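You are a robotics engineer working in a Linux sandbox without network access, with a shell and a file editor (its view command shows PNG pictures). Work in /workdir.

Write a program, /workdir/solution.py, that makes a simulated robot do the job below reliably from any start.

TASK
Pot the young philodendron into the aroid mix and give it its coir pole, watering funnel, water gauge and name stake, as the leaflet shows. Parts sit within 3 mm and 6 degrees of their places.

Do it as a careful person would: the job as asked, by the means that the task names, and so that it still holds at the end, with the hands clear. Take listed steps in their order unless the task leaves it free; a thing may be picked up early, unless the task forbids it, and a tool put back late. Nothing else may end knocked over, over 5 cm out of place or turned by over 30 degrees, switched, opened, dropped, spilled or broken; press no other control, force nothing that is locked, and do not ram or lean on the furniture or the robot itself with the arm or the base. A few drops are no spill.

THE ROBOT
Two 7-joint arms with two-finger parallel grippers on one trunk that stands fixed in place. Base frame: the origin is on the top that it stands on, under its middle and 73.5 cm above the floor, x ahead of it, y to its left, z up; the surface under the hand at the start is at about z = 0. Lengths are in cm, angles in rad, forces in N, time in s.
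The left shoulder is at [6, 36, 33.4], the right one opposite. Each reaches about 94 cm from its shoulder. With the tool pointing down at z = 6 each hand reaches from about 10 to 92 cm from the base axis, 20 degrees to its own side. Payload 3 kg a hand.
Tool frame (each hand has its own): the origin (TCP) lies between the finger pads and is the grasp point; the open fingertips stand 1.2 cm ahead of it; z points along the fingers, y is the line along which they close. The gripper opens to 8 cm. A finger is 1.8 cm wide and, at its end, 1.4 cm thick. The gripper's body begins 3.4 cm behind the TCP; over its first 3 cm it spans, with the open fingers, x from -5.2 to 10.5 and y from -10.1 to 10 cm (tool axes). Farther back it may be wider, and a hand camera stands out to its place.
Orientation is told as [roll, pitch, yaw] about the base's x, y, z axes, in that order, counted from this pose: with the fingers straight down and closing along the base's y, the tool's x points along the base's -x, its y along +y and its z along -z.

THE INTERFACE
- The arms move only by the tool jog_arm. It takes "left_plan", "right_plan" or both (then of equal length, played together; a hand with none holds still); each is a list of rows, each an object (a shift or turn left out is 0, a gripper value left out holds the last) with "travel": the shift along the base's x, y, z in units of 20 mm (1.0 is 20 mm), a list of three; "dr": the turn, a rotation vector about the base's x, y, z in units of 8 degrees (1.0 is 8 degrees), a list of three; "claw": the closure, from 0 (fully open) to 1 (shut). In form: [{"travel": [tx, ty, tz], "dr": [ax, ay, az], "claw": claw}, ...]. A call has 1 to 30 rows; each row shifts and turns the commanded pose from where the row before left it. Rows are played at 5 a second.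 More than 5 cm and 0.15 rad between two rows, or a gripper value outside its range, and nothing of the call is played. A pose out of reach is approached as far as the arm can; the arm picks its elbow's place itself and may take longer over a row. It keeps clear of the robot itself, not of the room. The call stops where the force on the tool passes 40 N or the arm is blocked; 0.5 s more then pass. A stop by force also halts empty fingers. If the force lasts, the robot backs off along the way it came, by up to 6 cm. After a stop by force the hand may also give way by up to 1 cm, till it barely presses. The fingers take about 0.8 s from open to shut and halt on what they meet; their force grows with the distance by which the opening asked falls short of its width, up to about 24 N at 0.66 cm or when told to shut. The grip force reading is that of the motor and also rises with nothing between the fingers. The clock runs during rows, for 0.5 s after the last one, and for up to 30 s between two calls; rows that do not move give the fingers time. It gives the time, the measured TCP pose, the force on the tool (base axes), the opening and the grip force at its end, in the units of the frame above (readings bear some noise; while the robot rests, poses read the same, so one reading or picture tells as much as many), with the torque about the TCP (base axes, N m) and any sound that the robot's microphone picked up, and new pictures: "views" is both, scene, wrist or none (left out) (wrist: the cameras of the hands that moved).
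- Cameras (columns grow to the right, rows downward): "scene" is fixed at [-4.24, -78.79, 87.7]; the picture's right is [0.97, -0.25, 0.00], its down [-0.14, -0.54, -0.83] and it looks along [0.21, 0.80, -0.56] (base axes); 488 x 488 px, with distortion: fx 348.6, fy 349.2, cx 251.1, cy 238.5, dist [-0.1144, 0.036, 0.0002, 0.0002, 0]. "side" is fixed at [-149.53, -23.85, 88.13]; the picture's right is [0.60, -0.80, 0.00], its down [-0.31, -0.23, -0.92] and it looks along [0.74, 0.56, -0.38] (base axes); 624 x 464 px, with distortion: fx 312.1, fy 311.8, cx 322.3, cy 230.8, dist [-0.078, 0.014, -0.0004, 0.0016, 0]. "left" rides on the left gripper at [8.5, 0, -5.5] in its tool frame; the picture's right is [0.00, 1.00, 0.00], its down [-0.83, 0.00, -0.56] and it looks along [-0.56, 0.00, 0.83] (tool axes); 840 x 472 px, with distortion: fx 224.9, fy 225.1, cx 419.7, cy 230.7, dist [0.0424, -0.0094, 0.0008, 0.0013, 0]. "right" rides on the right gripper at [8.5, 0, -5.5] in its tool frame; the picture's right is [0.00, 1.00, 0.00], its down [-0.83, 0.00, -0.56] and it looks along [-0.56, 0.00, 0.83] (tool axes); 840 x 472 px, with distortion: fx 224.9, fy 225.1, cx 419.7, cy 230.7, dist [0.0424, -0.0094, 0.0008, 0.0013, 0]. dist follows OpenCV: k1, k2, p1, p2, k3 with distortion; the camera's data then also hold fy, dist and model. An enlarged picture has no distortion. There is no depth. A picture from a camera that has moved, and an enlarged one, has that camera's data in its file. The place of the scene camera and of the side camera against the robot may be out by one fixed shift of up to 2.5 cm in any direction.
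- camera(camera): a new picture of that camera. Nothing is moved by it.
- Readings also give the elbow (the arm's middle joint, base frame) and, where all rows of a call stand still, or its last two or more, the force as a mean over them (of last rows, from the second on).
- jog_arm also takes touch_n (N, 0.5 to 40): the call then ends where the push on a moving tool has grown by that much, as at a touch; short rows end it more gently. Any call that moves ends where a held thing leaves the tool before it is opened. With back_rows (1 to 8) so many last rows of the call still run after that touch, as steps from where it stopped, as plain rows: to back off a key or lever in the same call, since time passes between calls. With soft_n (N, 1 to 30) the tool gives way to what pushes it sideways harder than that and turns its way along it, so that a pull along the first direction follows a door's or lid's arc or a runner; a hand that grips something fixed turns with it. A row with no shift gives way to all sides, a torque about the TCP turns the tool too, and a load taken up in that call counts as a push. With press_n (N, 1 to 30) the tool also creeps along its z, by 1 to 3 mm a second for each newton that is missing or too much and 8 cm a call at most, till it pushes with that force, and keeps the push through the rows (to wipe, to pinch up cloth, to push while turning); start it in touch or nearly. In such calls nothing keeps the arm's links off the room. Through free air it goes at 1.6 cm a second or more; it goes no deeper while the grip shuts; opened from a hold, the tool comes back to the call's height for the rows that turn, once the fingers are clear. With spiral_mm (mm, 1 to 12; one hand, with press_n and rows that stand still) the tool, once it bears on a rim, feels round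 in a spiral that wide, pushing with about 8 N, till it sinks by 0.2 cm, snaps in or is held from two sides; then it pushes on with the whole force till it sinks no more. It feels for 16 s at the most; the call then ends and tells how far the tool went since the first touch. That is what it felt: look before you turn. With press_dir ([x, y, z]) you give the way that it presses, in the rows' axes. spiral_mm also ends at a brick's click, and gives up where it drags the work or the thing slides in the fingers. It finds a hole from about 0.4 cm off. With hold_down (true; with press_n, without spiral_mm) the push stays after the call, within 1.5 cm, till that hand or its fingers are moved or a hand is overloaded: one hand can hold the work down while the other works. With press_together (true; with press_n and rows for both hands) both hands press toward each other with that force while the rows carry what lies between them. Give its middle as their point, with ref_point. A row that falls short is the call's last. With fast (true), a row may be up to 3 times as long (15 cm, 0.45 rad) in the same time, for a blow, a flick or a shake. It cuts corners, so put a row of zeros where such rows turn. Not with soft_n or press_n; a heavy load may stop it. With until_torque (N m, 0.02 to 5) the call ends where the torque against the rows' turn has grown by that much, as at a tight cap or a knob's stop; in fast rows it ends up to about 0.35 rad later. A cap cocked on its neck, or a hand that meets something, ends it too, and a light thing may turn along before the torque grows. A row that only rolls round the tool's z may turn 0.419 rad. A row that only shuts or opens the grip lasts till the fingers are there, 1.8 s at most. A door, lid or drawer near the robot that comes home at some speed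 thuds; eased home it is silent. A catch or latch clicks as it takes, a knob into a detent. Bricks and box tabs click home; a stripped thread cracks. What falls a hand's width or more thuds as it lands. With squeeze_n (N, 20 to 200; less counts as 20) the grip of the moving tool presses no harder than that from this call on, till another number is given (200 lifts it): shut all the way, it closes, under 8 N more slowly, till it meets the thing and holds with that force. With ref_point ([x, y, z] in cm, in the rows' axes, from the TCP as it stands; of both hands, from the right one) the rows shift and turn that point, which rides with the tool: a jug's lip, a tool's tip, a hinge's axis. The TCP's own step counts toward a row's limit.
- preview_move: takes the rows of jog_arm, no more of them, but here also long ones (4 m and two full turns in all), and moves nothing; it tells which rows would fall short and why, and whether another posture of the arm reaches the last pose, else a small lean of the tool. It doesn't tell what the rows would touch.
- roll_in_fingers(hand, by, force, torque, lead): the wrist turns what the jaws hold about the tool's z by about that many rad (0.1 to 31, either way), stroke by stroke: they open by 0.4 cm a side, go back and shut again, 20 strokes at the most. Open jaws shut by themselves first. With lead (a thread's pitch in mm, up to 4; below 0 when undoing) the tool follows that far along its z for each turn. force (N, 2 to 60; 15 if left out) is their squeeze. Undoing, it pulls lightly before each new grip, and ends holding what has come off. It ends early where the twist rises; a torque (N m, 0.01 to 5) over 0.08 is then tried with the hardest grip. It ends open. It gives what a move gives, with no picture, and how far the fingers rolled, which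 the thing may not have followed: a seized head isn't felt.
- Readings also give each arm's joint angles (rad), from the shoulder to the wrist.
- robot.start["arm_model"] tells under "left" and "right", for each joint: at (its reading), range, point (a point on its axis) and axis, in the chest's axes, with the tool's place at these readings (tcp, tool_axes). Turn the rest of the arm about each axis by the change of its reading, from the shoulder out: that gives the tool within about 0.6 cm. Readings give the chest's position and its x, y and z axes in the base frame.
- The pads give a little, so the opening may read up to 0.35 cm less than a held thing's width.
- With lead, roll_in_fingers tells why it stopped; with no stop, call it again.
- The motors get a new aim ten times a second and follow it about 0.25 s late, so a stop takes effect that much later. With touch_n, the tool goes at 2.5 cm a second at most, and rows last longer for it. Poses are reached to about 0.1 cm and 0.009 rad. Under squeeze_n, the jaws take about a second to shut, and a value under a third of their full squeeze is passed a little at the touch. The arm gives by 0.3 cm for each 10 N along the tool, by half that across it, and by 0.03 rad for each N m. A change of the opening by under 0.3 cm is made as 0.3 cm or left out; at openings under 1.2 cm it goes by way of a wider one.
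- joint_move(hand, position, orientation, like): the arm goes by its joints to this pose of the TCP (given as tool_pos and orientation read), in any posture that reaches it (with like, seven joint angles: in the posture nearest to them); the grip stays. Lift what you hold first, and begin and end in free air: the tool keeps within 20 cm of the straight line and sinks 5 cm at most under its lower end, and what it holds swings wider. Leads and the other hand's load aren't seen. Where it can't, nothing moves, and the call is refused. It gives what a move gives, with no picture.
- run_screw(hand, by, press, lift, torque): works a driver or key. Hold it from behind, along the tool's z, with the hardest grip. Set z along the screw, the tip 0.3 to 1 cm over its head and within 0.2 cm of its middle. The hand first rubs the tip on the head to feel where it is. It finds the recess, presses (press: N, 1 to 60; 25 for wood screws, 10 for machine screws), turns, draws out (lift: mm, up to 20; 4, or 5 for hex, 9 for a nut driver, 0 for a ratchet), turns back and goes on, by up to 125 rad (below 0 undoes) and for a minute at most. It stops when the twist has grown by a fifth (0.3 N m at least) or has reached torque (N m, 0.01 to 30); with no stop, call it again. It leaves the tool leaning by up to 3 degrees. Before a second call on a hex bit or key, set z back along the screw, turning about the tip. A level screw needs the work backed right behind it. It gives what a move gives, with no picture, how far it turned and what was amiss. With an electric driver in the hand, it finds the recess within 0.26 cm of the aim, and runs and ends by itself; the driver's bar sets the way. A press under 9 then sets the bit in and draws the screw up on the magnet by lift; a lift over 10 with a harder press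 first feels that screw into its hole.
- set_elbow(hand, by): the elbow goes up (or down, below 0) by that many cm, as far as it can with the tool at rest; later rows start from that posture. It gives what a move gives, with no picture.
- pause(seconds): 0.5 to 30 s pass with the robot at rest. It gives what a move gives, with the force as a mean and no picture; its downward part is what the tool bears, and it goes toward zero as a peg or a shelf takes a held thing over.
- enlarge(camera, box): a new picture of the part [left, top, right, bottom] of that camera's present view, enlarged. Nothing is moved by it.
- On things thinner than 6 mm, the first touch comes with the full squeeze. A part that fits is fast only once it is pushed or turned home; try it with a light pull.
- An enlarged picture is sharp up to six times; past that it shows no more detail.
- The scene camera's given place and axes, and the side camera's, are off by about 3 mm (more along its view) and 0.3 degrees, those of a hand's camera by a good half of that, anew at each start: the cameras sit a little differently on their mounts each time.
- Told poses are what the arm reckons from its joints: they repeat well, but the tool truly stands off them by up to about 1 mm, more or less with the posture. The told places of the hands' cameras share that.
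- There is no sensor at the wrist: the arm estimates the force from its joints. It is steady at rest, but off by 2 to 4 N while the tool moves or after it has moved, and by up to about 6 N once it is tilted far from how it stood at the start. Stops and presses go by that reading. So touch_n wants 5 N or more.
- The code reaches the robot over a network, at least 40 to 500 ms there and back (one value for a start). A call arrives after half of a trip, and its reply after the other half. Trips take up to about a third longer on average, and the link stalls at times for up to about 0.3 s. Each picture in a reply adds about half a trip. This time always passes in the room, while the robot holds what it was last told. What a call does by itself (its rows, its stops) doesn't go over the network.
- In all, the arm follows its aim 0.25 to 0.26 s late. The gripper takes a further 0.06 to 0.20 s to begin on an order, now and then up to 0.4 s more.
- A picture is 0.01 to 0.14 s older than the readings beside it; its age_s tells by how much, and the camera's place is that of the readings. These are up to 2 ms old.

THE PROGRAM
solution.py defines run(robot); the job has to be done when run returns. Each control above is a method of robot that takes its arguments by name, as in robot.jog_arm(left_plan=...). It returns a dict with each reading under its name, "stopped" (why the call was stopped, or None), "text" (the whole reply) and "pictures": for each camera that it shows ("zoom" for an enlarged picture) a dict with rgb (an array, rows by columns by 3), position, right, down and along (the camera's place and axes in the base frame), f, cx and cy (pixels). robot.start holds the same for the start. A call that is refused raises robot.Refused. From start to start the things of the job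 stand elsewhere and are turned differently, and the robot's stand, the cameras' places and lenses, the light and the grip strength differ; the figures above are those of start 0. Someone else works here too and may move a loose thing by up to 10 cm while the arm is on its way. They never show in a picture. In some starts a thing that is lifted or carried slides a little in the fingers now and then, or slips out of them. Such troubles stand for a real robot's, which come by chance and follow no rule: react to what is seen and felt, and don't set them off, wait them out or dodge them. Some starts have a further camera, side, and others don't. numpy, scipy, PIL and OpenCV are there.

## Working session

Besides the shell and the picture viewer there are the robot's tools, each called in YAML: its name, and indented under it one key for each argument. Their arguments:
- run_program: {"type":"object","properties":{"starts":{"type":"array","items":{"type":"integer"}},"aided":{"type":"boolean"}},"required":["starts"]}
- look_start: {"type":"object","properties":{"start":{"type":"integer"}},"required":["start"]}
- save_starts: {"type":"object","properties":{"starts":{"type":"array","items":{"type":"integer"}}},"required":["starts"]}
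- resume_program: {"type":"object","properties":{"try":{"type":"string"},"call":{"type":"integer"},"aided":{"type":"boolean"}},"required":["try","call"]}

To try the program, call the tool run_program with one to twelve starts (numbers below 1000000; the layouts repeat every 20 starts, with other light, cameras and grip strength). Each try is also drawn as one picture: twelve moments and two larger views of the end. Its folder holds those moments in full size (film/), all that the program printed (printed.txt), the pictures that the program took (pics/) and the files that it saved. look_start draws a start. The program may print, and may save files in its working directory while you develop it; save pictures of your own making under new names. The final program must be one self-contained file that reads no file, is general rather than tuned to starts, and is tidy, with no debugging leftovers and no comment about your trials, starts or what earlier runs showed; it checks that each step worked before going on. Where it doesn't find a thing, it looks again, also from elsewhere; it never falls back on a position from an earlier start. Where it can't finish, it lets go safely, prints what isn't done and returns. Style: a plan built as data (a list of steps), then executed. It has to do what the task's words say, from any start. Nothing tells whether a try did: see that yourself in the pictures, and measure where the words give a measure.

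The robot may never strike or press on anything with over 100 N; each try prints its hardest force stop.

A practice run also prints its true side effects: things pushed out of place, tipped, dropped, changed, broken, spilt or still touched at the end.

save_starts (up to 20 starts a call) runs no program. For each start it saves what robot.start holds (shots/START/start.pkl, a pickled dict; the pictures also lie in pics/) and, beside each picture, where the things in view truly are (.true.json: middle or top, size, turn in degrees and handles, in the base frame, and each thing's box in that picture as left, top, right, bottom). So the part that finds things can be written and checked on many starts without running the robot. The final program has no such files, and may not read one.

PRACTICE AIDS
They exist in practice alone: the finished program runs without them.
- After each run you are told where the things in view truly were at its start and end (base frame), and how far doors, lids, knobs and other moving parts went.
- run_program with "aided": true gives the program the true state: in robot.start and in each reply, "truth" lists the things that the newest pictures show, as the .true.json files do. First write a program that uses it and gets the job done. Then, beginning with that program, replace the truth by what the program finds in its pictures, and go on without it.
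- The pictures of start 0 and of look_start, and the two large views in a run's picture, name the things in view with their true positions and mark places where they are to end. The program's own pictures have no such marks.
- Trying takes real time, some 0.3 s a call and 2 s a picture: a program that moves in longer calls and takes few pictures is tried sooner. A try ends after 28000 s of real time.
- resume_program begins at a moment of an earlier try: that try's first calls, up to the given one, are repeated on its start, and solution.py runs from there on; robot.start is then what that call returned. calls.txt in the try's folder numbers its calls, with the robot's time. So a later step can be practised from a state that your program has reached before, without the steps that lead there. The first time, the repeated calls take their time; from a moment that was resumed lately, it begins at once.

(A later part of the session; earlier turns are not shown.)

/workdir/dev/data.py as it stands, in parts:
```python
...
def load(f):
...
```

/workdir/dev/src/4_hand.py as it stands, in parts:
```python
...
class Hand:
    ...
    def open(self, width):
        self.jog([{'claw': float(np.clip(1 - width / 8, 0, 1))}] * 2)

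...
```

```bash
cd /workdir/dev/src; cat 5_bench.py 6_job_aided.py
```

```text
# ---------------------------------------------------------------- keeping clear

Grasp = namedtuple('Grasp', 'grip pick place')


def outline(thing):
    return moved(thing.at, np.concatenate([piece.points for piece in thing.shape.pieces]))


class Bench:
    """What stands where, and which ways are free."""

    BOARD_FAR_SIDE = 19.0
    EASEL_SLOPE = 60 * DEG
    EASEL_HEIGHT = 27.0

    def __init__(self):
        self.planter = None
        self.middle = None
        self.fitted = []
        self.loose = []

    @property
    def level(self):
        return self.planter.at[2, 3]

    def things(self):
        return ([self.planter] if self.planter else []) + self.fitted + self.loose

    def clearance(self, centres, radii, skip=None):
        """For each row of balls, the least gap to the things and to the leaflet's easel."""
        if not self.planter:
            return (centres[..., 2] - radii).min(1) - self.EASEL_HEIGHT
        ahead = centres[..., 0] - self.middle[0] - self.BOARD_FAR_SIDE
        slope = centres[..., 2] * math.cos(self.EASEL_SLOPE) - ahead * math.sin(self.EASEL_SLOPE)
        gaps = (np.maximum(slope, centres[..., 2] - self.EASEL_HEIGHT) - radii).min(1)
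        x, y, z = np.moveaxis(centres.astype(np.float32), -1, 0)
        radii = radii.astype(np.float32)
        for thing in self.things():
            if thing is not skip:
                for cx, cy, top, radius in thing.columns().astype(np.float32):
                    out, up = np.hypot(x - cx, y - cy) - radius, z - top
                    gap = np.hypot(np.maximum(out, 0), np.maximum(up, 0)) - radii
                    gaps = np.minimum(gaps, gap.min(1))
        return gaps

    def strain(self, hand, stances, opening, skip=None):
        """How tight each stance is: 0 with room all round, infinite where it can't be taken."""
        centres, radii, room = hand.balls(stances, opening)
        gap = self.clearance(centres, radii, skip)
        floor = (centres[..., 2] - radii).min(1) - self.level
        tight = np.maximum(0, 3 - gap) ** 2 + 100 * np.maximum(0, 0.3 - room) ** 2
        return np.where((gap > 0.15) & (floor > 0.3) & (room > 0.04), tight, np.inf)

    def judge(self, hand, tools, opening, skip=None):
        """The stance for each tool pose, by the better way round for the wrist, and its strain."""
        poses = tools.reshape(-1, 4, 4)
        steep = -poses[:, 2, 2] > math.cos(70 * DEG)
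        stances = hand.arm.stances(poses)
        cost = np.full(len(poses), np.inf)
        for lean in (0, 35 * DEG, -35 * DEG):
            other = hand.arm.stances(poses, lean)
            rows = np.flatnonzero(steep & ((np.abs(other[:, 5] - stances[:, 5]) > 1) | (lean == 0)))
            if len(rows):
                strain = self.strain(hand, other[rows], opening, skip)
                better = rows[strain < cost[rows]]
                stances[better], cost[rows] = other[better], np.minimum(strain, cost[rows])
        return stances.reshape(*tools.shape[:-2], 6), cost.reshape(tools.shape[:-2])

    def grasp(self, hand, thing, seat):
        """The best way to take a thing that also lets the hand put it on its seat."""
        best, least = None, np.inf
        for grip in thing.shape.grips:
            liked, least_pitch, most_pitch = grip.pitches
            pitches = np.arange(least_pitch, most_pitch + 1, 5) * DEG
            holds = np.array([[pose(*grip.point, 0, pitch, yaw) @ FINGERS_DOWN for yaw in grip.headings]
                              for pitch in pitches])
            picks, at_pick = self.judge(hand, thing.at @ holds, grip.opening, thing)
            places, at_place = self.judge(hand, seat @ holds, grip.release, thing)
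            swing = np.abs(picks[:, :, None, 5] - places[:, None, :, 5])
            cost = at_pick[:, :, None] + at_place[:, None, :] + 0.3 * swing + 0.1 * np.abs(places[:, None, :, 5])
            cost += (np.abs(pitches / DEG - liked) / 8)[:, None, None]
            if not thing.shape.round:
                cost += np.where(np.eye(len(grip.headings)), 3.0 * np.arange(len(grip.headings)), np.inf)
            if cost.min() < least:
                least = cost.min()
                p, i, j = np.unravel_index(cost.argmin(), cost.shape)
                best = Grasp(grip, picks[p, i], places[p, j])
        return best

    def route(self, hand, goal):
        """Stances that lead up, across and down to a goal, no higher than need be."""
        start = hand.stance
        across = start + np.outer(np.linspace(0, 1, 25), goal - start)
        across[:, 2] = height = max(start[2], goal[2])
        centres, radii, _ = hand.balls(across, hand.width)
        if hand.load:
            bulk = np.concatenate([piece.points[::3] for piece in hand.load.shape.pieces])
            centres = np.concatenate([centres, moved(tool_poses(across) @ hand.load.at, bulk)], 1)
            radii = np.r_[radii, np.zeros(len(bulk))]
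        gaps = self.clearance(centres, radii)
        wanted = np.minimum(2.5, np.interp(np.arange(25), (0, 3, 21, 24), (gaps[0], 2.5, 2.5, gaps[-1])))
        while (gaps < np.maximum(wanted, 1.0) - 0.01).any() and height < 60:
            height += 1.5
            centres[..., 2] += 1.5
            gaps = self.clearance(centres, radii)
        across[:, 2] = height
        return [across[0], across[-1], goal]


import pickle, os
NAMES = {'planter': ('planter', (0, 0, 5.5)), 'philodendron': ('philodendron', (-0.33, -1.83, 7.6)),
         'water gauge': ('gauge', (0, 0, 3.9)), 'name stake': ('stake', (0, 0, 3.55)),
         'pole section': ('pole', (0, 0, 4.5)), 'funnel': ('funnel', (0, 0, 2.4))}


class Slip(Exception): pass


class Spy:
    def __init__(self, robot):
        self.robot = robot; self.start = robot.start; self.Refused = robot.Refused
        self.truth = list(robot.start['truth']); self.tag = ''; self.n = 0; self.log = []; self.last = robot.start; self.calls = 0
    def __getattr__(self, name):
        def call(**kw):
            out = getattr(self.robot, name)(**kw)
            self.calls += 1
            if out.get('stopped') and 'as was asked' not in out['stopped']: print(self.last[('left' if 'left_plan' in kw else 'right') + '_tool_pos'], out[('left' if 'left_plan' in kw else 'right') + '_tool_pos'], self.tag, end=''); print('   stopped', self.calls, out['stopped'][:90])
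            for line in out['text'].split('\n'):
                if 'sound' in line.lower() or 'hear' in line.lower() or 'thud' in line.lower(): print('   >>', self.calls, line[:150])
            if 'left_tool_pos' in out:
                self.last = out
                self.log.append((self.tag, {k: v for k, v in out.items() if k not in ('pictures', 'truth')}))
            if out.get('pictures'):
                self.truth = out['truth']
                for c, pic in out['pictures'].items():
                    self.n += 1
                    f = 'd%03d_%s' % (self.n, self.tag)
                    cv2.imwrite(f + '.png', pic['rgb'][..., ::-1])
                    meta = {k: v for k, v in pic.items() if k != 'rgb'}
                    pickle.dump(dict(meta=meta, truth=out['truth'], side=kw.get('camera'), box=kw.get('box'),
                                     reading={k: v for k, v in self.last.items() if k not in ('pictures', 'truth', 'arm_model')}), open(f + '.pkl', 'wb'))
            return out
        return call
    def true(self, shape):
        key, c = NAMES[shape.name]
        out = []
        for t in self.truth:
            if key in t['name']:
                at = pose(*t['centre'], yaw=t['yaw'] * DEG * (not shape.round)) @ pose(*(-np.array(c)))
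                if t['tilt'] < 3 and abs(at[2, 3] - 0.9) < 0.11: at[2, 3] = 0.9
                out.append((at, t))
        return out


class Job:
    def __init__(self, robot):
        self.robot = robot
        self.hands = {side: Hand(robot, side) for side in ('left', 'right')}
        self.bench = Bench()

    def travel(self, hand, goal):
        for stance in self.bench.route(hand, goal):
            if np.abs(stance - hand.stance).max() > 0.05 and hand.glide(stance):
                raise Trouble('the arm was stopped on its way')
        if np.abs(goal - hand.stance).max() > 0.3: print('   short', (goal - hand.stance).round(2))

    def aim(self, hand, target, distance, yaw, pitch):
        turn = pose(pitch=pitch, yaw=yaw) @ FINGERS_DOWN
        lens = hand.lens(turn)
        return np.r_[target - lens[:3, 3] - distance * (lens[:3, 2] - 0.12 * lens[:3, 1]), 0, pitch, yaw]

    def park(self, hand):
        self.travel(hand, np.array([38, 48 * hand.outward, 38, 0, 0, 0.0]))

    def find_planter(self, hand):
        self.travel(hand, np.array([46, 8 * hand.outward, 36, 0, Hand.LENS_TILT, 0.0]))
        self.robot.tag = 'first'; hand.look()
        self.bench.planter = Thing(PLANTER, self.robot.true(PLANTER)[0][0])
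        self.bench.middle = self.bench.planter.at[:2, 3].copy()

    def calibrate(self, hand):
        top = self.bench.planter.at[:3, 3] + (0, 0, 9)
        for yaw, distance, pitch in ((0, 32, 34), (-75, 22, 20), (-150, 22, 34), (65, 22, 10)):
            self.travel(hand, self.aim(hand, top, distance, yaw * DEG * hand.outward, pitch * DEG))
            hand.settle()
            self.robot.tag = 'calib_' + hand.side; hand.look(moved(self.bench.planter.at, PLANTER.pieces[1].points * (1.1, 1.1, 1)))
        hand.correction = np.eye(4)

    def survey(self, hand):
        x, y = self.bench.middle
        self.travel(hand, np.array([x + 11, y + 23 * hand.outward, 30, 0, Hand.LENS_TILT, 0.0]))
        self.robot.tag = 'survey_' + hand.side
        hand.look(np.array([(x - 15, y - 2 * hand.outward, 1), (x + 18, y + 48 * hand.outward, 1), (x + 18, y - 14 * hand.outward, 1)]))
        self.refresh()

    def refresh(self):
        loose = []
        for shape in (PLANT, GAUGE, STAKE, POLE, FUNNEL):
            for at, t in self.robot.true(shape):
                if np.hypot(*(at[:2, 3] - self.bench.planter.at[:2, 3])) > 7.5:
                    loose.append(Thing(shape, at))
                    if t['tilt'] > 4: print('   TILTED', t)
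        seen = {t.shape.name for t in loose}
        loose += [t for t in self.bench.loose if t.shape.name not in seen and t.shape.grips]
        x, y = self.bench.middle
        self.bench.loose = loose + [Thing(HOLDER, pose(x + 8.1, y + 30, 0.9, yaw=-90 * DEG)), Thing(REST, pose(x - 6, y + 30, 0.9))]

    def seen(self, thing):
        found = self.robot.true(thing.shape)
        return min(found, key=lambda f: apart(f[0], thing.at)) if found else (None, None)

    def do(self, step):
        hand, bench = self.hands[step.hand], self.bench
        key = NAMES[step.shape.name][0]
        other = self.hands['left' if step.hand == 'right' else 'right']
        if other.stance[1] * other.outward < 45: self.park(other)
        hand.open(8)
        self.survey(hand)
        seat = bench.planter.at @ step.seat
        thing = min((t for t in bench.loose if t.shape is step.shape), key=lambda t: apart(t.at, seat))
        if self.seen(thing)[1] is None or self.seen(thing)[1]['tilt'] > 5:
            print('   LYING', self.seen(thing)[1])
            if self.seen(thing)[1]:
                for yaw in (0, -70 * hand.outward):
                    self.travel(hand, self.aim(hand, np.array(self.seen(thing)[1]['centre']), 26, yaw * DEG, 30 * DEG))
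                    self.robot.tag = 'lying_' + key; hand.look(np.array(self.seen(thing)[1]['centre']) + lattice((-7, -7, -2), (7, 7, 2), 20))
            raise Trouble('lying')
        grasp = None
        stages = [13.0 if key != 'philodendron' else 10.0, 5.5]
        while stages:
            grasp = grasp or bench.grasp(hand, thing, seat)
            if not grasp: raise Trouble('no grasp')
            hand.open(grasp.grip.opening)
            self.travel(hand, raised(grasp.pick, stages[0]))
            self.robot.tag = ('top_' if stages[0] > 6 else 'hover_') + key; hand.look(outline(thing) if stages[0] < 6 else thing.at[:3, 3] + lattice((-10, -10, 0), (10, 10, 8), 30))
            at, t = self.seen(thing)
            if at is not None and apart(at, thing.at) < 0.3:
                stages.pop(0); continue
            print('   MOVED at', stages[0], thing.at[:3, 3].round(1), t and t['centre'])
            self.robot.tag = 'moved_' + key; hand.look(); at, t = self.seen(thing); self.refresh(); grasp = None
            thing = min((t for t in bench.loose if t.shape is step.shape), key=lambda t: apart(t.at, at))
        if hand.glide(grasp.pick, 1.2, touch_n=8): raise Trouble('touched')
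        hand.settle()
        self.robot.tag = 'around_' + key; hand.look(outline(thing))
        at, t = self.seen(thing)
        if apart(at, thing.at) > 0.15: print('   MOVED2', thing.at[:3, 3].round(1), t)
        hand.shut()
        bench.loose.remove(thing)
        hand.load = Thing(thing.shape, inverse(hand.tool) @ thing.at)
        def held(tag):
            expect = Thing(thing.shape, hand.tool @ hand.load.at)
            self.robot.tag = tag + '_' + key; hand.look(outline(expect))
            at, t = self.seen(expect)
            if at is None: print('   UNSEEN', tag, hand.width); return
            off = at[:3, 3] - expect.at[:3, 3]
            dyaw = wrapped(heading(at) - heading(expect.at)) / DEG * (not thing.shape.round)
            if np.abs(off).max() > 0.17 or t['tilt'] > 1: print('   SLID', (hand.tool[:3, :3].T @ off).round(2), 'z %.2f tilt' % off[2], t['tilt'], 'dyaw %.0f' % dyaw, 'w', hand.width)
            return off
        if hand.glide(raised(hand.stance, 3.5), 1.2): raise Slip()
        goal = seat if not thing.shape.round else seat @ pose(yaw=grasp.place[5] + heading(hand.tool @ hand.load.at) - hand.stance[5] - heading(seat))
        place = hand.arm.stances((goal @ inverse(hand.load.at))[None])[0]
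        place[5] = wrapped(place[5], grasp.place[5])
        try: self.travel(hand, raised(place, step.depth + 2.5))
        except Trouble: raise Slip()
        hand.settle()
        if hand.width < 0.2:
            self.robot.tag = 'lost_' + key; hand.look()
            print('   LOST', self.robot.true(thing.shape)); hand.load = None
            return False
        self.robot.tag = 'over_' + key; hand.look(np.r_[outline(bench.planter), outline(Thing(thing.shape, seat))])
        at, t = self.seen(bench.planter)
        if at is not None and apart(at, bench.planter.at) > 0.15: print('   PLANTER MOVED', t)
        off = held('high')
        if off is not None and np.abs(off).max() > 0.12: place[:3] -= off * ((1.9, 1.9, 1) if key == 'philodendron' else 1)
        hand.glide(raised(place, step.depth + 0.8), 1.0)
        hand.settle()
        self.robot.tag = 'near_' + key; hand.look(np.r_[outline(Thing(thing.shape, hand.tool @ hand.load.at)), outline(Thing(thing.shape, seat))])
        hand.glide(raised(place, -0.15), 0.3, touch_n=6)
        gap = hand.stance[2] - place[2]
        if gap > 0.25:
            print('   STUCK', round(gap, 2))
            hand.jog([{}] * 3, press_n=10, press_dir=[0, 0, -1], spiral_mm=4)
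            print('   spiral', (hand.stance - place)[:3].round(2), str(hand.reading['stopped'])[:150], hand.reading['text'].split('\n')[-1][:200])
        hand.open(grasp.grip.release)
        hand.load = None
        placed = Thing(thing.shape, seat)
        hand.glide(raised(hand.stance, 6.0), 1.2)
        hand.settle()
        self.robot.tag = 'done_' + key; hand.look(outline(placed))
        at, t = self.seen(placed)
        if apart(at, seat) > 0.18 or t['tilt'] or key == 'philodendron': print(key, 'p%.0f gap %.2f' % (grasp.pick[4] / DEG, gap), (at[:3, 3] - seat[:3, 3]).round(2), t['tilt'], t['yaw'] if not thing.shape.round else '')
        bench.fitted.append(placed)
        return True


def run(robot):
    robot = Spy(robot)
    job = Job(robot)
    left, right = job.hands['left'], job.hands['right']
    try:
        job.park(right)
        job.find_planter(left)
        job.calibrate(left)
        job.park(left)
        job.calibrate(right)
        for step in PLAN:
            for _ in range(3):
                try:
                    if job.do(step): break
                except Slip:
                    h = job.hands[step.hand]; print('SLIP', step.title, 'w', h.width); h.load = None; robot.tag = 'slip'; h.look()
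                    h.glide(raised(h.stance, 5))
                except Trouble as e:
                    print('TROUBLE', step.title, e)
                    h = job.hands[step.hand]; h.open(8); h.load = None; h.glide(raised(h.stance, 8))
                    if step.shape is POLE: return
                    break
        job.park(right)
    finally:
        pickle.dump(robot.log, open('log.pkl', 'wb'))
        print('time', robot.last['time'], 'calls', robot.calls, 'pics', robot.n)
```

```bash
cd /workdir/dev; cat data.py joint.py t_joint1.py; ls; ls ../runs
```

```text
import pickle, glob, sys, os, time, numpy as np
SRC='/workdir/dev/src/'
for f in ('1_geometry','2_shapes','3_vision','4_hand'): exec(compile(open(f'{SRC}{f}.py').read(),f,'exec'))
np.set_printoptions(precision=3,suppress=True,linewidth=200)
NAMES = {'planter': ('planter', (0, 0, 5.5)), 'philodendron': ('philodendron', (-0.33, -1.83, 7.6)),
         'water gauge': ('gauge', (0, 0, 3.9)), 'name stake': ('stake', (0, 0, 3.55)),
         'pole section': ('pole', (0, 0, 4.5)), 'funnel': ('funnel', (0, 0, 2.4))}
class H: pass
_H={}
CAL=pickle.load(open('/workdir/dev/cal.pkl','rb')) if os.path.exists('/workdir/dev/cal.pkl') else {}
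def hand_of(run, side):
    if (run,side) not in _H:
        h=H(); h.side=side; h.mount=None; h.correction=np.eye(4); h.white=None
        if (run,side) in CAL: h.correction=nudge(CAL[run,side]['mount']); h.white=CAL[run,side].get('white')
        _H[run,side]=h
    return _H[run,side]
def load(f):
    f=f[:-4]; d=pickle.load(open(f+'.pkl','rb')); pic=dict(d['meta']); pic['rgb']=cv2.imread(f+'.png')[...,::-1]
    side=d['side']; run=f.split('/')[-2]; h=hand_of(run,side); r=d['reading']
    h.width=r[side+'_gripper_width']; tool=tool_poses(np.r_[r[side+'_tool_pos'],r[side+'_orientation']])[0]
    if h.mount is None:
        t=34.2*DEG; h.mount=np.eye(4); h.mount[:3,:3]=[[0,-math.cos(t),-math.sin(t)],[1,0,0],[0,-math.sin(t),math.cos(t)]]
        h.mount[:3,3]=(8.5,0,-5.5) if side=='left' else (8.52,0,-5.34)
    v=View(pic,h); v.truth=d['truth']; v.name='/'.join(f.split('/')[-2:]); v.tool=v.told@inverse(h.mount); v.width=h.width; v.run=run; v.side=side; v.pic=pic
    return v
def true(v, shape):
    key,c=NAMES[shape.name]; out=[]
    for t in v.truth:
        if key in t['name']:
            at=pose(*t['centre'],yaw=t['yaw']*DEG*(not shape.round))@pose(*(-np.array(c)))
            if t['tilt']<3 and abs(at[2,3]-0.9)<0.11: at[2,3]=0.9
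            out.append((at,t))
    return out
def files(pat, runs='*'): return [f for f in sorted(glob.glob(f'/workdir/runs/{runs}/d[0-9]*_{pat}.pkl')) if 'dist' not in pickle.load(open(f,'rb'))['meta']]
def overlay(v, shape, seen, gain=None, reach=4):
    im=v.rgb[...,::-1]*(gain or 110/max(20,v.rgb.mean())); im=np.clip(im,0,255).astype(np.uint8).copy()
    im[v.hidden>0]=im[v.hidden>0]*0.6+(60,0,0)
    pts,px,n,_=v.contour(shape,seen)
    for p in px: cv2.circle(im,tuple(np.round(p*16).astype(int)),14,(0,255,255),-1,cv2.LINE_AA,4)
    cv2.putText(im,v.name,(3,14),0,0.5,(255,255,0),1)
    return im
def sheet(ims, cols=2, scale=1.0, out='/workdir/view/a.png'):
    ims=[cv2.resize(i,None,fx=scale,fy=scale,interpolation=cv2.INTER_AREA) for i in ims]
    h=max(i.shape[0] for i in ims); w=max(i.shape[1] for i in ims); M=np.zeros(((len(ims)+cols-1)//cols*h,cols*w,3),np.uint8)
    for k,i in enumerate(ims): M[k//cols*h:k//cols*h+i.shape[0],k%cols*w:k%cols*w+i.shape[1]]=i
    cv2.imwrite(out,M)
exec(open('/workdir/dev/data.py').read())
import scipy.sparse as sp, scipy.sparse.linalg as spl
def samples(v, shape, seen, reach):
    """edge samples with vertex indices"""
    pts,px,n,pid=v.contour(shape,seen)
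    if len(pts)<5: return None
    pid=pid[:,0].astype(int)
    size=v.focal/np.median(moved(seen,pts)[:,2]); span=max(4.0,size*reach)
    off,w=v.edges(px,n,span)
    _,outl=v.paint(shape,seen); start=np.cumsum([0]+[len(p.points) for p in shape.pieces])
    ia=np.zeros(len(pts),int); ib=ia.copy(); sh=np.zeros(len(pts))
    for i in set(pid):
        P=shape.pieces[i].points; idx=np.array([np.argmin(((P-c)**2).sum(1)) for c in outl[i]]); A=P[idx]; B=P[np.roll(idx,-1)]
        m=np.flatnonzero(pid==i); d=B-A; t=np.clip(((pts[m,None]-A)*d).sum(2)/((d*d).sum(1)+1e-12),0,1)
        k=((A+t[...,None]*d-pts[m,None])**2).sum(2).argmin(1)
        ia[m]=start[i]+idx[k]; ib[m]=start[i]+np.roll(idx,-1)[k]; sh[m]=t[np.arange(len(m)),k]
    return ia,ib,sh[:,None],n,px+off[:,None]*n,w,span/4,pid
class Problem:
    def __init__(s): s.x=[]; s.prior=[]; s.obs=[]
    def var(s,val,sd):
        val=np.atleast_1d(val); i=np.arange(len(s.x),len(s.x)+len(val)); s.x+=list(val); s.prior+=list(np.broadcast_to(sd,val.shape)); return i
    def add(s,v,make,si,seen,pi): s.obs.append((v,make,si,seen,pi))
    def solve(s,reaches):
        x0=np.array(s.x,float); x=x0.copy() if not hasattr(s,'sol') else s.sol; sd=np.array(s.prior)
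        for reach in reaches:
            R=[];C=[];Vv=[];r=[];W=[];S=[];row=0; cache={}; s.info=[]
            for v,make,si,seen,pi in s.obs:
                key=(make,tuple(si))
                if key not in cache:
                    allp=lambda sh: np.concatenate([p.points for p in sh.pieces])
                    sh=make(x[si]); cache[key]=(sh,allp(sh),[allp(make(x[si]+1e-4*u)) for u in np.eye(len(si))])
                shape,P,dP=cache[key]; T=seen(x[pi],v); o=samples(v,shape,T,reach)
                if o is None: continue
                ia,ib,sh,n,tg,w,sc,pid=o
                f=lambda P,T:((v.pixels(moved(T,P[ia]*(1-sh)+P[ib]*sh))-tg)*n).sum(1)
                f0=f(P,T); cols=[(f(Q,T)-f0)/1e-4 for Q in dP]+[(f(P,seen(x[pi]+1e-4*u,v))-f0)/1e-4 for u in np.eye(len(pi))]
                for c,j in zip(cols,np.r_[si,pi].astype(int)): R.append(row+np.arange(len(f0))); C.append(np.full(len(f0),j)); Vv.append(c)
                r.append(f0); W.append(w); S.append(np.full(len(f0),sc)); row+=len(f0)
                s.info.append((v,pid,f0/(sc*4)*reach,w))
            J=sp.csr_matrix((np.concatenate(Vv),(np.concatenate(R),np.concatenate(C))),shape=(row,len(x))); r,W,S=map(np.concatenate,(r,W,S))
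            d=np.zeros(len(x))
            for widen in (2,1.5,1,1):
                t=W/(1+((r+J@d)/(S*widen))**2)**1.5; A=J.T.multiply(t/S**2/4).tocsr()
                d=spl.spsolve((A@J+sp.diags(sd**-2.)).tocsc(),-A@r+(x0-x)/sd**2)
            x=x+d; print('reach',reach,'n',row,'support %.3f'%t.mean(),flush=True)
        s.sol=x; return x
exec(open('/workdir/dev/joint.py').read())
def planter(p):
    return Shape('planter',(drum('glaze',0,p[0],6.5,p[1])._replace(sharp=False),drum('teal',p[0],p[0],p[1]),drum('soil',p[3],p[3],p[2]),
      drum('hole',p[4],p[4],p[5],at=(p[6],p[7])),drum('white',p[8],p[8],p[9],at=(p[10],p[11])),drum('hole',p[8],p[8],p[12],at=(p[10],p[11])),
      block('white',p[13],p[13],(p[14],p[15]),at=(p[16],p[17])),block('hole',p[13],p[13],(p[18],p[19]),at=(p[16],p[17])),
      drum('green',8.5,p[20],p[21],at=(p[22],p[23])),drum('green',9.0,11,0.7,at=(p[22],p[23]))),False,())
_pads={}
def pads(width):
    if width not in _pads:
        def make(p):
            x1,z1,z0,y1,y2,x0,y3=p
            pts=np.array([(x1,0,z1),(x1,y1,z1),(x1,y2,z0),(x1,0,z0),(x0,y3,z0),(x0,0,z0)])+(0,width/2,0)
            return Shape('pads',tuple(Piece('pad',pts*(1,s,1),None) for s in (-1,1)),False,())
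        _pads[width]=make
    return _pads[width]
pr=Problem()
PL=pr.var([9.05,7.5,7.0,9.05,8.5,2.3,0,-3.2,8.6,.95,4.8,1.6,.65,8.6,1.75,.95,-4.7,1.2,1.3,.5,9.0,2.0,0,3.4],[.2]*20+[.2,.2,.2,.2])
PD=pr.var([.87,.95,-.55,.93,.93,-.87,.8],[0.001,.3,.3,.2,.2,.3,.2])
runs=sorted({f.split('/')[-2] for f in files('calib_left')}); M={}; show=[]
for run in runs:
    for side in ('left','right'):
        h=hand_of(run,side); V=[load(f) for f in files('calib_'+side,run)]
        at=true(V[0],PLANTER)[0][0]; c=CAL[run,side]
        m=pr.var(np.zeros(6),[.17]*3+[.003]*3); M[run,side]=m
        for v in V:
            p=pr.var(np.r_[at[:3,3],heading(at)],[.06,.06,.05,.004])
            pr.add(v,planter,PL,lambda x,v: inverse(v.told@nudge(x[4:]))@pose(*x[:3],yaw=x[3]),np.r_[p,m])
        F=[load(f) for f in files('around_*',run)+files('hover_*',run)+files('survey_*',run)]
        F=[v for v in F if v.side==side and v.width>2]
        for v in F:
            v.hidden[:]=0
            fill(v.hidden,v.pixels(moved(inverse(h.mount@h.correction),lattice((-1.3,-v.width/2-.33,-1),(1.3,v.width/2+.33,1.6),99))),1)
            pr.add(v,pads(v.width),PD,lambda x,v: inverse(v.hand.mount@nudge(x)),m)
        show+=F[2:3]
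x=np.array(pr.x)
for k,m in M.items(): x[m]=CAL[k]['mount']
pr.sol=x
x=pr.solve([.4,.3,.2,.12,.08,.08,.06])
print('planter',x[PL]); print('pads',x[PD])
for k,m in M.items(): print(k,x[m][:3],x[m][3:]/DEG); CAL[k]['mount']=x[m]
print('mean',np.mean([x[m] for m in M.values()],0),'sd',np.std([x[m] for m in M.values()],0))
pickle.dump(CAL,open('/workdir/dev/cal.pkl','wb'))
sheet([overlay(v,pads(v.width)(x[PD]),inverse(v.hand.mount@nudge(x[M[v.run,v.side]]))) for v in show[:4]])
base.py
cal.pkl
data.py
geo.py
joint.py
layouts.pkl
m0.npy
mont.py
src
t_cal.py
t_ik.py
t_joint1.py
t_place.py
t_plan.py
t_self.py
t_stem.py
003_start0
004_start0
005_start0
006_start18
007_start15
008_start15
009_start15
010_start6
011_start4
012_start0
012_start5
013_start16
014_start16
014_start3
015_start1
015_start2
015_start3
015_start4
015_start6
015_start7
```

```bash
cd /workdir; ls runs/015_start2 | grep png | tr '\n' ' '; cat dev/mont.py; python dev/mont.py view/a.png 2 runs/015_start2/d*_survey_left.png runs/015_start2/d*survey_right.png; cat runs/015_start2/d0*first.pkl >/dev/null; python - <<'E'
import pickle,glob
d=pickle.load(open(sorted(glob.glob('/workdir/runs/015_start2/d*_survey_left.pkl'))[0],'rb'))
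print(d['meta'],d['box'])
for t in d['truth']: print(t)
E
```

```text
d001_first.png d002_calib_left.png d003_calib_left.png d004_calib_left.png d005_calib_left.png d006_calib_right.png d007_calib_right.png d008_calib_right.png d009_calib_right.png d010_survey_left.png d011_top_philodendron.png d012_hover_philodendron.png d013_around_philodendron.png d014_over_philodendron.png d015_high_philodendron.png d016_near_philodendron.png d017_done_philodendron.png d018_survey_left.png d019_top_gauge.png d020_hover_gauge.png d021_around_gauge.png d022_over_gauge.png d023_high_gauge.png d024_near_gauge.png d025_done_gauge.png d026_survey_left.png d027_top_stake.png d028_hover_stake.png d029_around_stake.png d030_over_stake.png d031_high_stake.png d032_near_stake.png d033_done_stake.png d034_survey_right.png d035_top_pole.png d036_hover_pole.png d037_around_pole.png d038_over_pole.png d039_high_pole.png d040_near_pole.png d041_done_pole.png d042_survey_right.png d043_top_pole.png d044_hover_pole.png d045_around_pole.png d046_over_pole.png d047_high_pole.png d048_near_pole.png d049_done_pole.png d050_survey_right.png d051_top_pole.png d052_hover_pole.png d053_around_pole.png d054_over_pole.png d055_high_pole.png d056_near_pole.png d057_done_pole.png d058_survey_right.png d059_top_funnel.png d060_hover_funnel.png d061_around_funnel.png d062_over_funnel.png d063_high_funnel.png d064_near_funnel.png d065_done_funnel.png film.png import sys,cv2,numpy as np
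# usage: mont.py out cols [scale=..] files...
out=sys.argv[1]; cols=int(sys.argv[2]); fs=sys.argv[3:]; sc=1.0
if fs[0].startswith('scale='): sc=float(fs[0][6:]); fs=fs[1:]
ims=[cv2.imread(f) for f in fs]
ims=[cv2.resize(i,None,fx=sc,fy=sc,interpolation=cv2.INTER_AREA if sc<1 else cv2.INTER_CUBIC) for i in ims]
h=max(i.shape[0] for i in ims); w=max(i.shape[1] for i in ims)
rows=(len(ims)+cols-1)//cols
M=np.zeros((rows*h,cols*w,3),np.uint8)
for k,(i,f) in enumerate(zip(ims,fs)):
    M[k//cols*h:k//cols*h+i.shape[0],k%cols*w:k%cols*w+i.shape[1]]=i
    cv2.putText(M,'/'.join(f.split('/')[-2:])[-40:],(k%cols*w+3,k//cols*h+13),0,0.45,(0,255,255),1)
cv2.imwrite(out,M)
{'position': array([42.11, 21.53, 39.36]), 'right': array([-7.0e-04,  1.0e+00,  4.2e-03]), 'down': array([ 1.e+00,  7.e-04, -2.e-03]), 'along': array([-0.002 ,  0.0042, -1.    ]), 'f': 488.8, 'cx': 501.2, 'cy': 307.5, 'age_s': 0.119} [184, 87, 577, 308]
{'name': 'young philodendron', 'centre': [32.2, 15.8, 8.5], 'size': [10.1, 8.1, 15.2], 'yaw': 23.0, 'tilt': 0, 'foot_top_z': [0.9, 16.1]}
{'name': 'coir pole section', 'centre': [41.5, -15.9, 5.4], 'size': [4.2, 4.2, 9.0], 'yaw': 136.0, 'tilt': 0, 'foot_top_z': [0.9, 9.9]}
{'name': 'coir pole section', 'centre': [40.3, -39.2, 5.4], 'size': [4.2, 4.2, 9.0], 'yaw': 17.0, 'tilt': 0, 'foot_top_z': [0.9, 9.9]}
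{'name': 'coir pole section', 'centre': [48.6, -7.5, 5.4], 'size': [4.2, 4.2, 9.0], 'yaw': -130.0, 'tilt': 0, 'foot_top_z': [0.9, 9.9]}
{'name': 'watering funnel', 'centre': [38.2, -28.6, 3.3], 'size': [5.2, 5.2, 4.8], 'yaw': -143.0, 'tilt': 0, 'foot_top_z': [0.9, 5.7]}
{'name': 'water gauge', 'centre': [46.6, 23.4, 4.8], 'size': [2.0, 2.0, 7.8], 'yaw': 75.0, 'tilt': 0, 'foot_top_z': [0.9, 8.7]}
{'name': 'bamboo name stake', 'centre': [43.1, 28.5, 4.9], 'size': [3.6, 0.4, 7.1], 'yaw': -90.0, 'tilt': 2, 'foot_top_z': [1.3, 8.4]}
{'name': 'glazed planter', 'centre': [35.0, -1.5, 6.4], 'size': [15.0, 15.0, 11.0], 'yaw': -90.0, 'tilt': 0, 'foot_top_z': [0.9, 11.9]}
{'name': 'work board', 'centre': [36.2, -1.5, 1.8], 'size': [88.0, 32.5, 3.5], 'yaw': -90.0, 'tilt': 0, 'foot_top_z': [0.0, 3.5]}
{'name': 'leaflet', 'centre': [66.2, -6.4, 13.3], 'size': [42.0, 19.3, 26.5], 'yaw': -89.0, 'tilt': 0, 'foot_top_z': [0.0, 26.5]}
```

View /workdir/view/a.png

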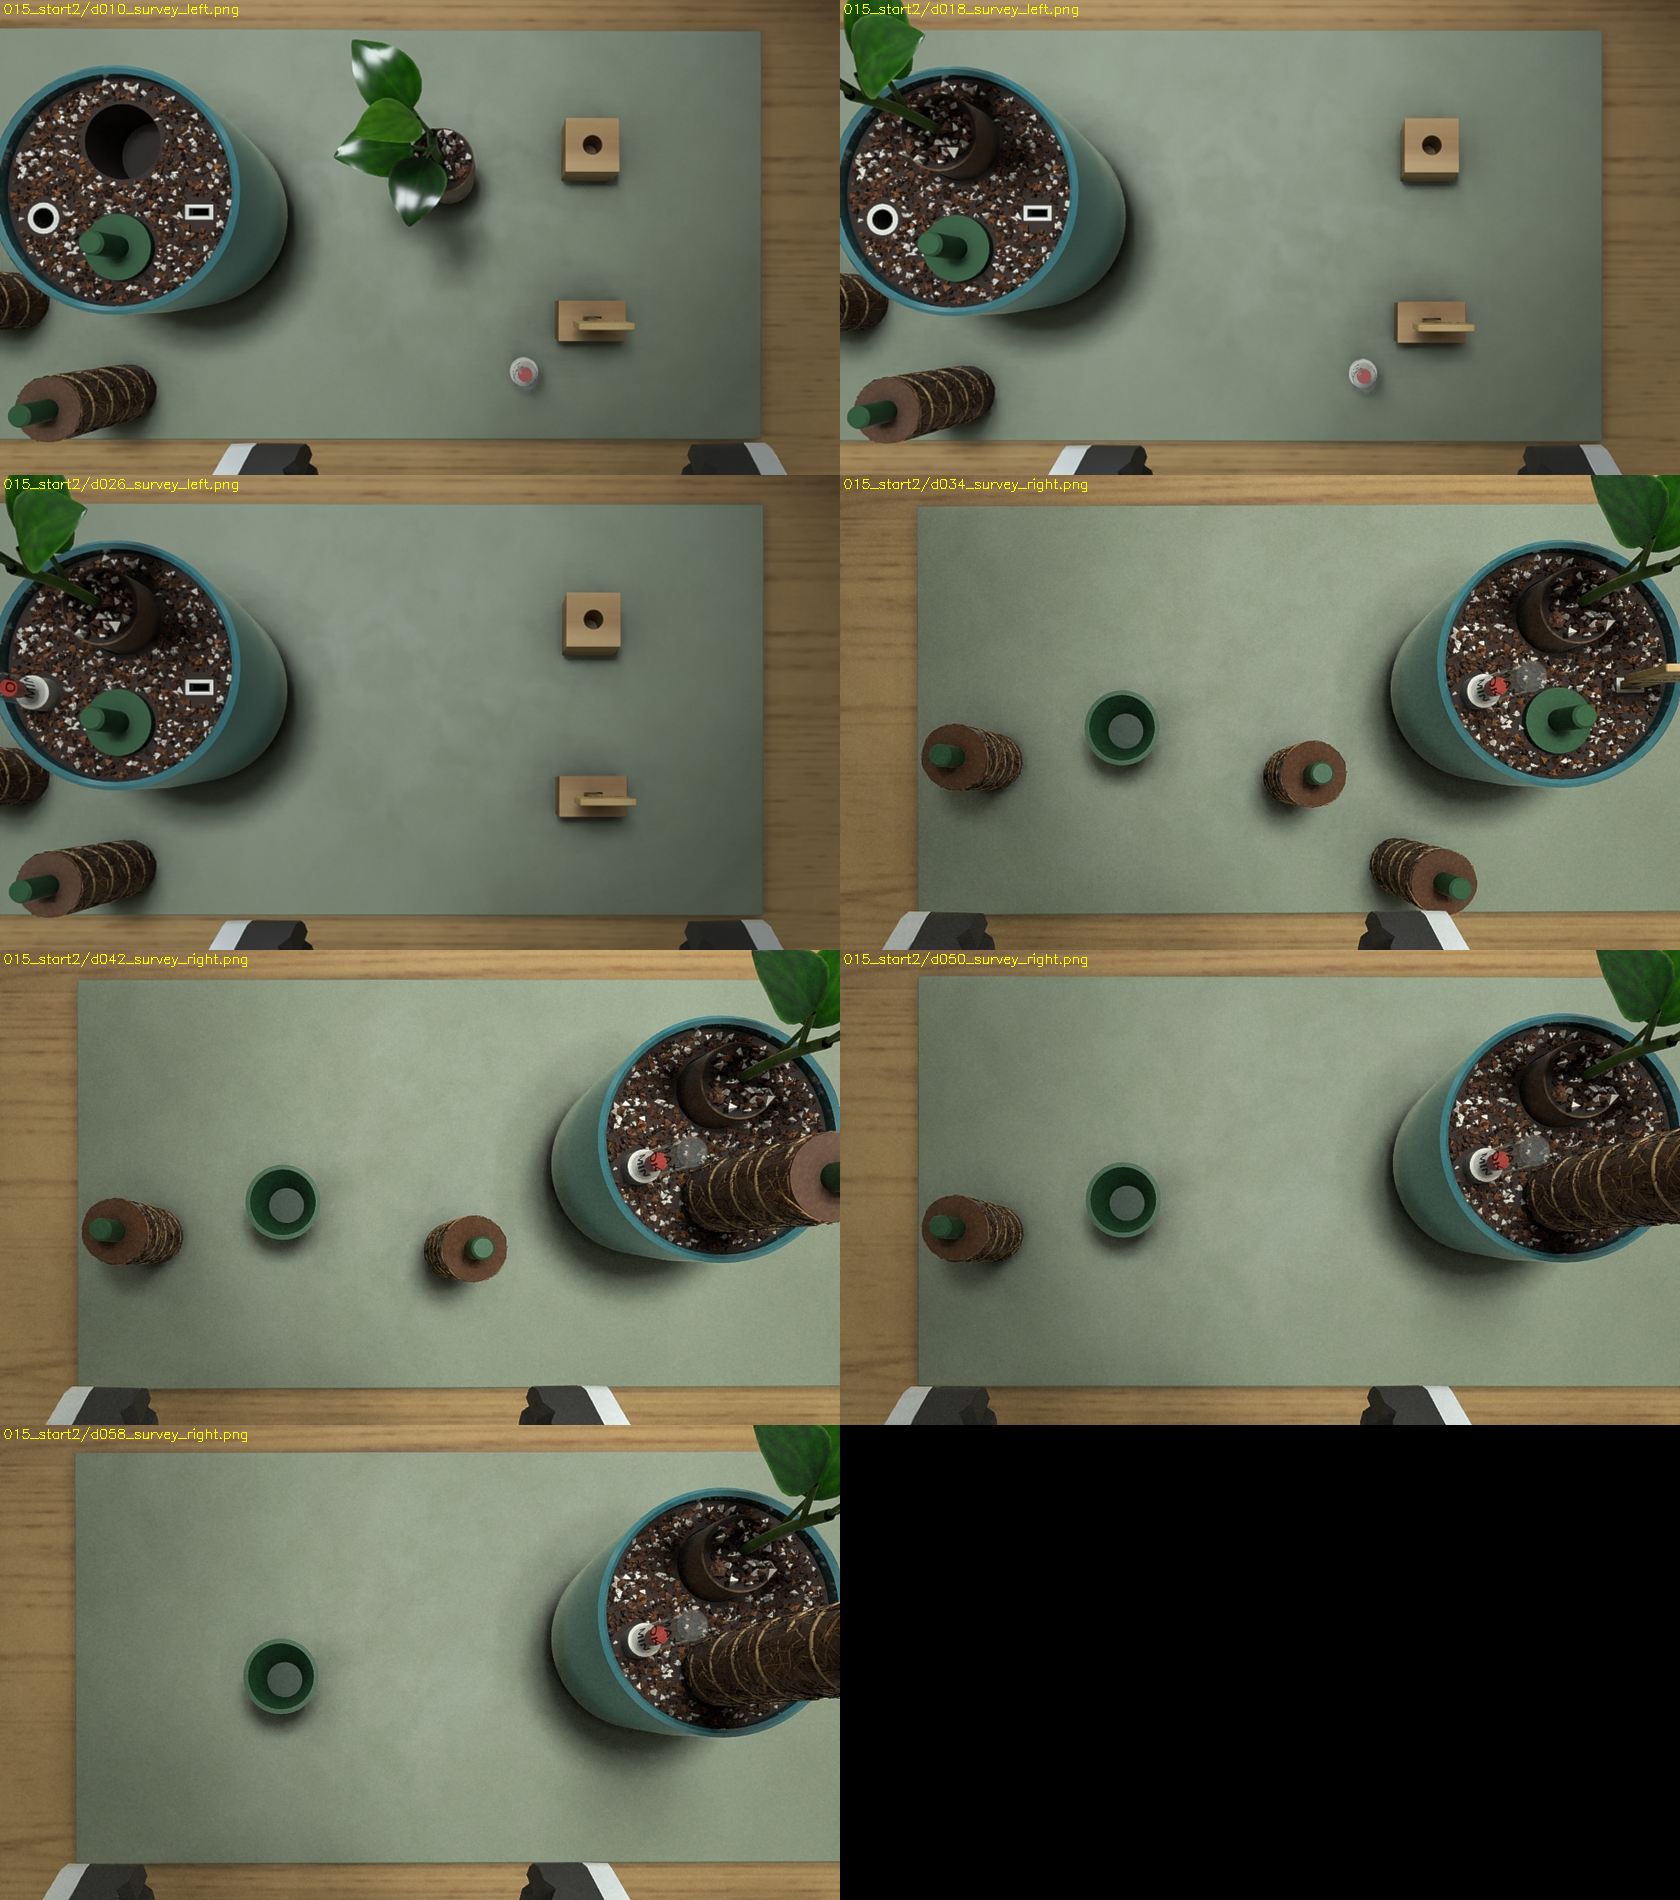

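```bash
cd /workdir; R=runs/015_start2; python dev/mont.py view/a.png 4 scale=0.55 $R/d01[1-7]*.png $R/d001*.png $R/d019*.png $R/d02[0-5]*.png $R/d002*.png $R/d02[7-9]*.png $R/d03[0-3]*.png $R/d003*.png $R/d03[5-9]*.png $R/d04[01]*.png $R/d056*.png $R/d059*.png $R/d06[0-5]*.png
```

```text
(no output)
```

View /workdir/view/a.png

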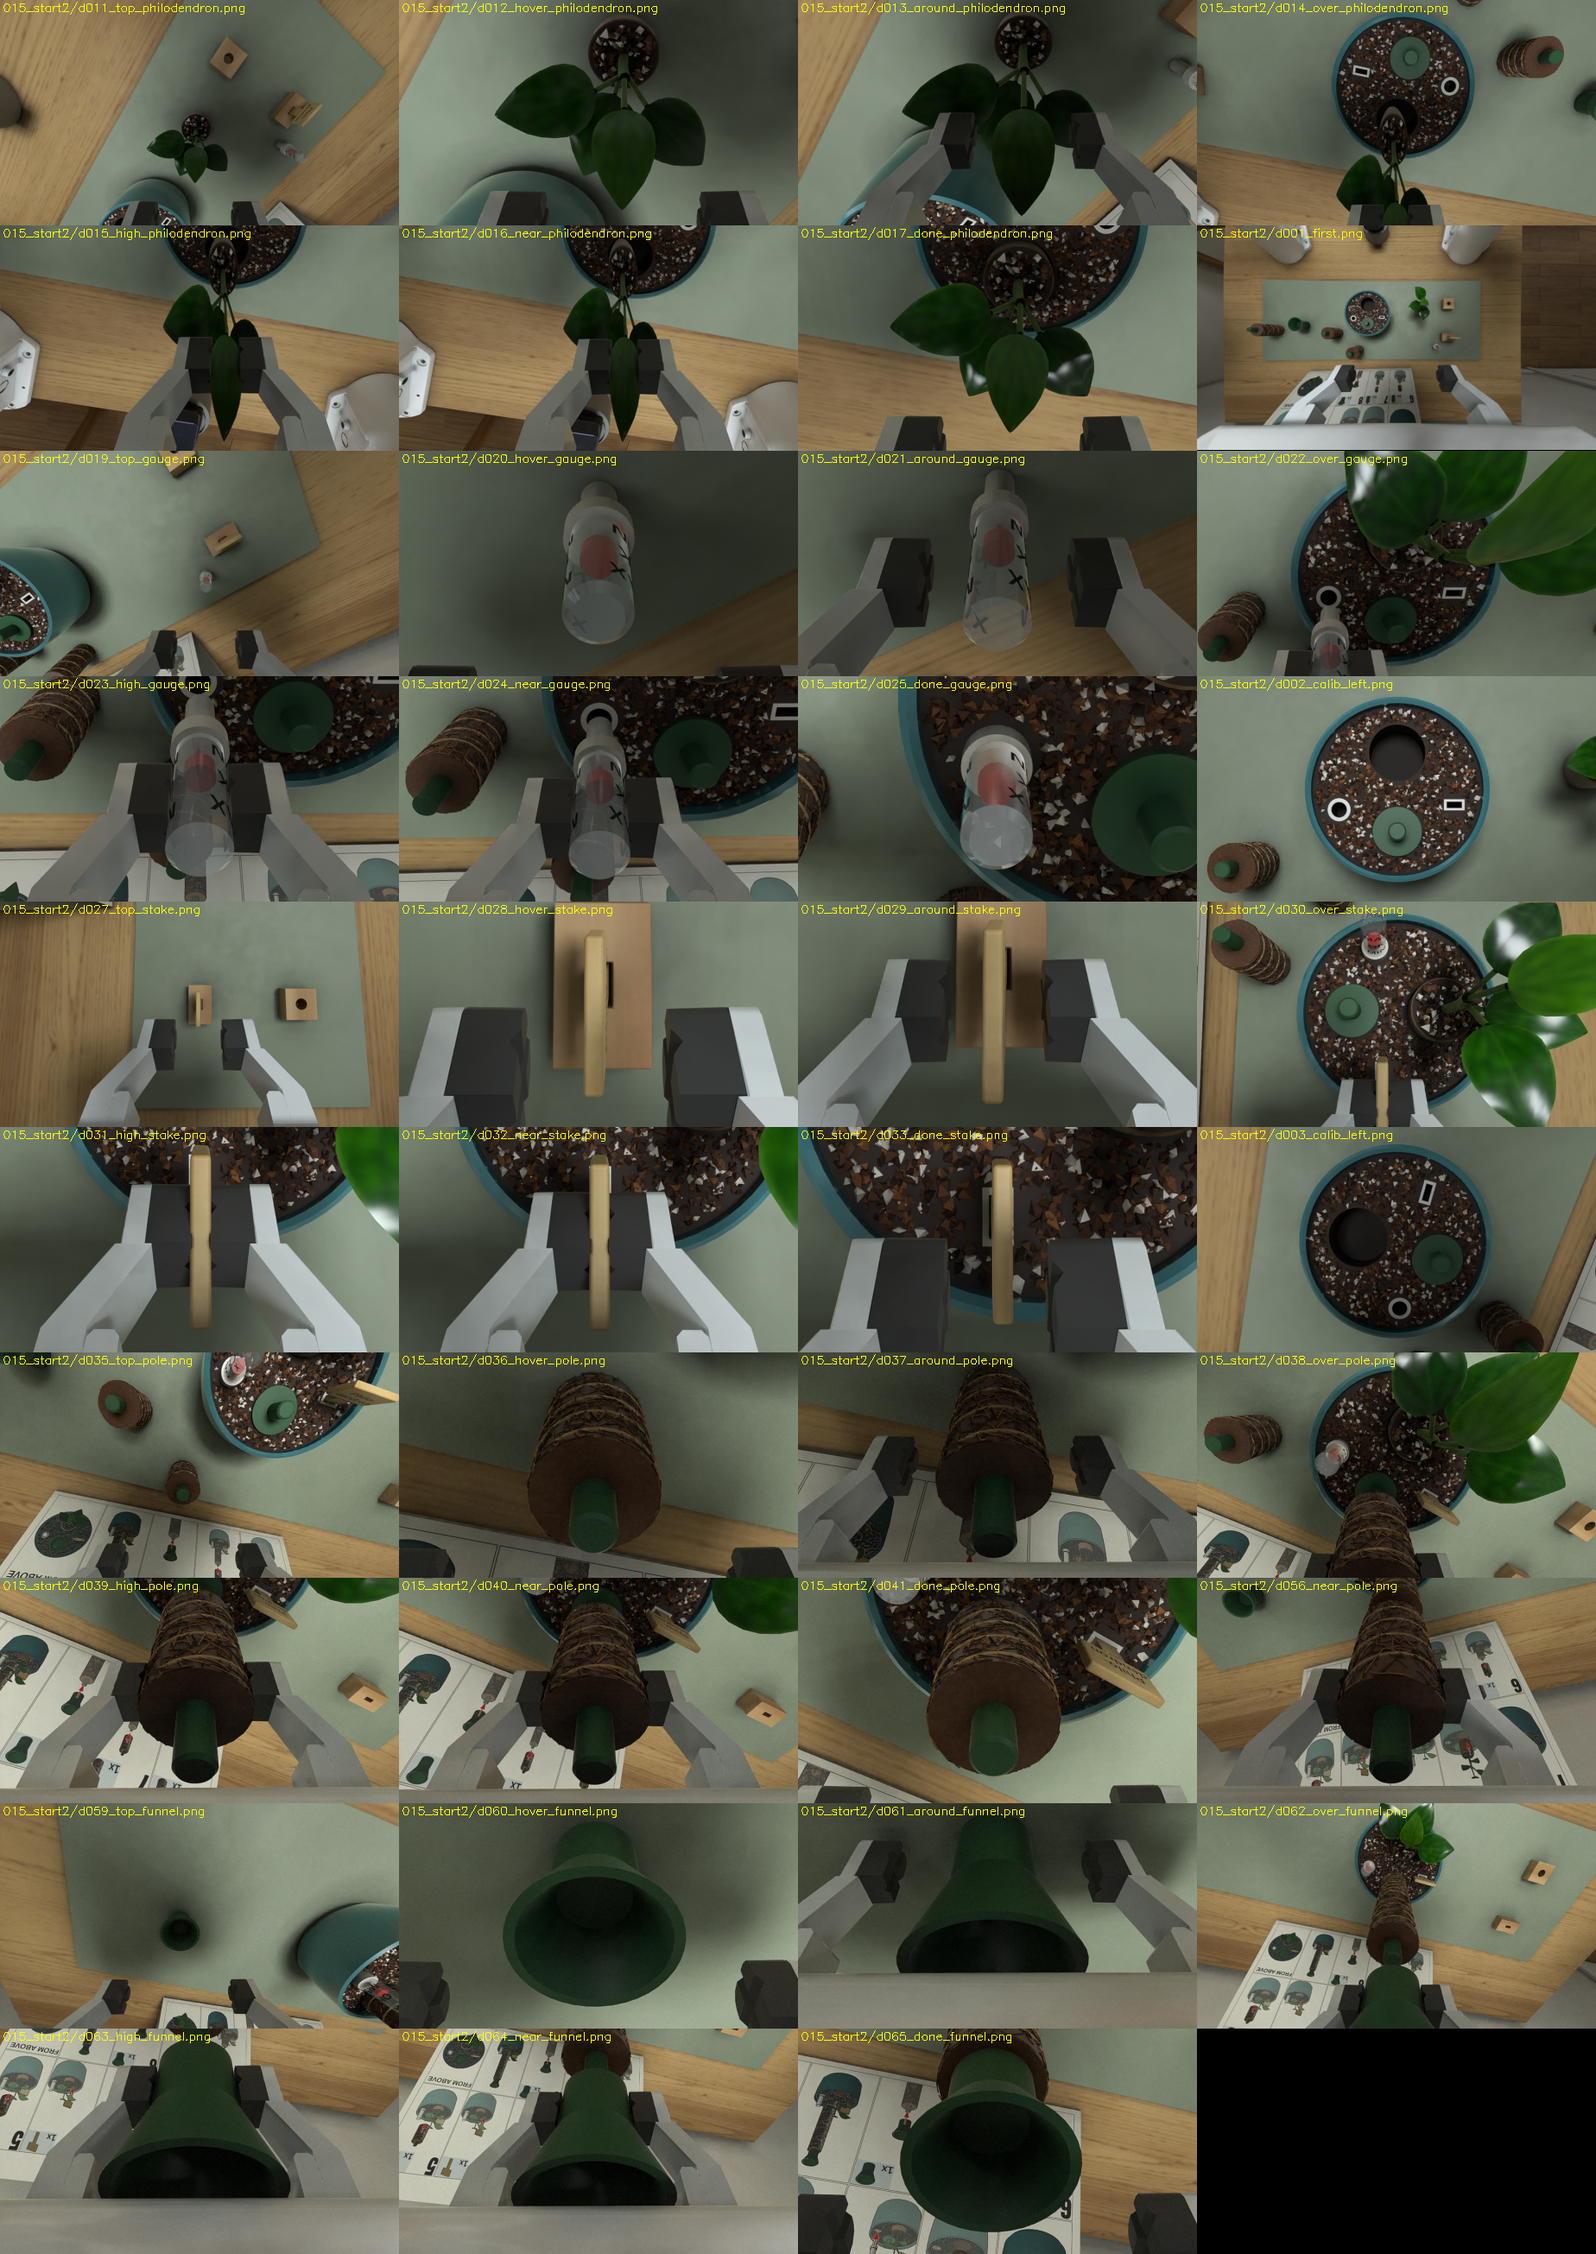

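```bash
cd /workdir/dev; cp cal.pkl cal_old.pkl; python - <<'E'
import pickle,numpy as np
C=pickle.load(open('cal.pkl','rb')); m=np.array([c['mount'] for c in C.values()]); print(len(m),m.mean(0).round(3),m.std(0).round(3))
E
python mont.py ../view/a.png 2 ../runs/015_start3/d002*.png ../runs/015_start3/d005*.png ../runs/015_start4/d*_done_gauge.png ../runs/015_start4/d*_hover_stake.png
```

```text
16 [ 0.008 -0.046  0.036 -0.001 -0.    -0.   ] [0.086 0.117 0.206 0.002 0.002 0.002]
```

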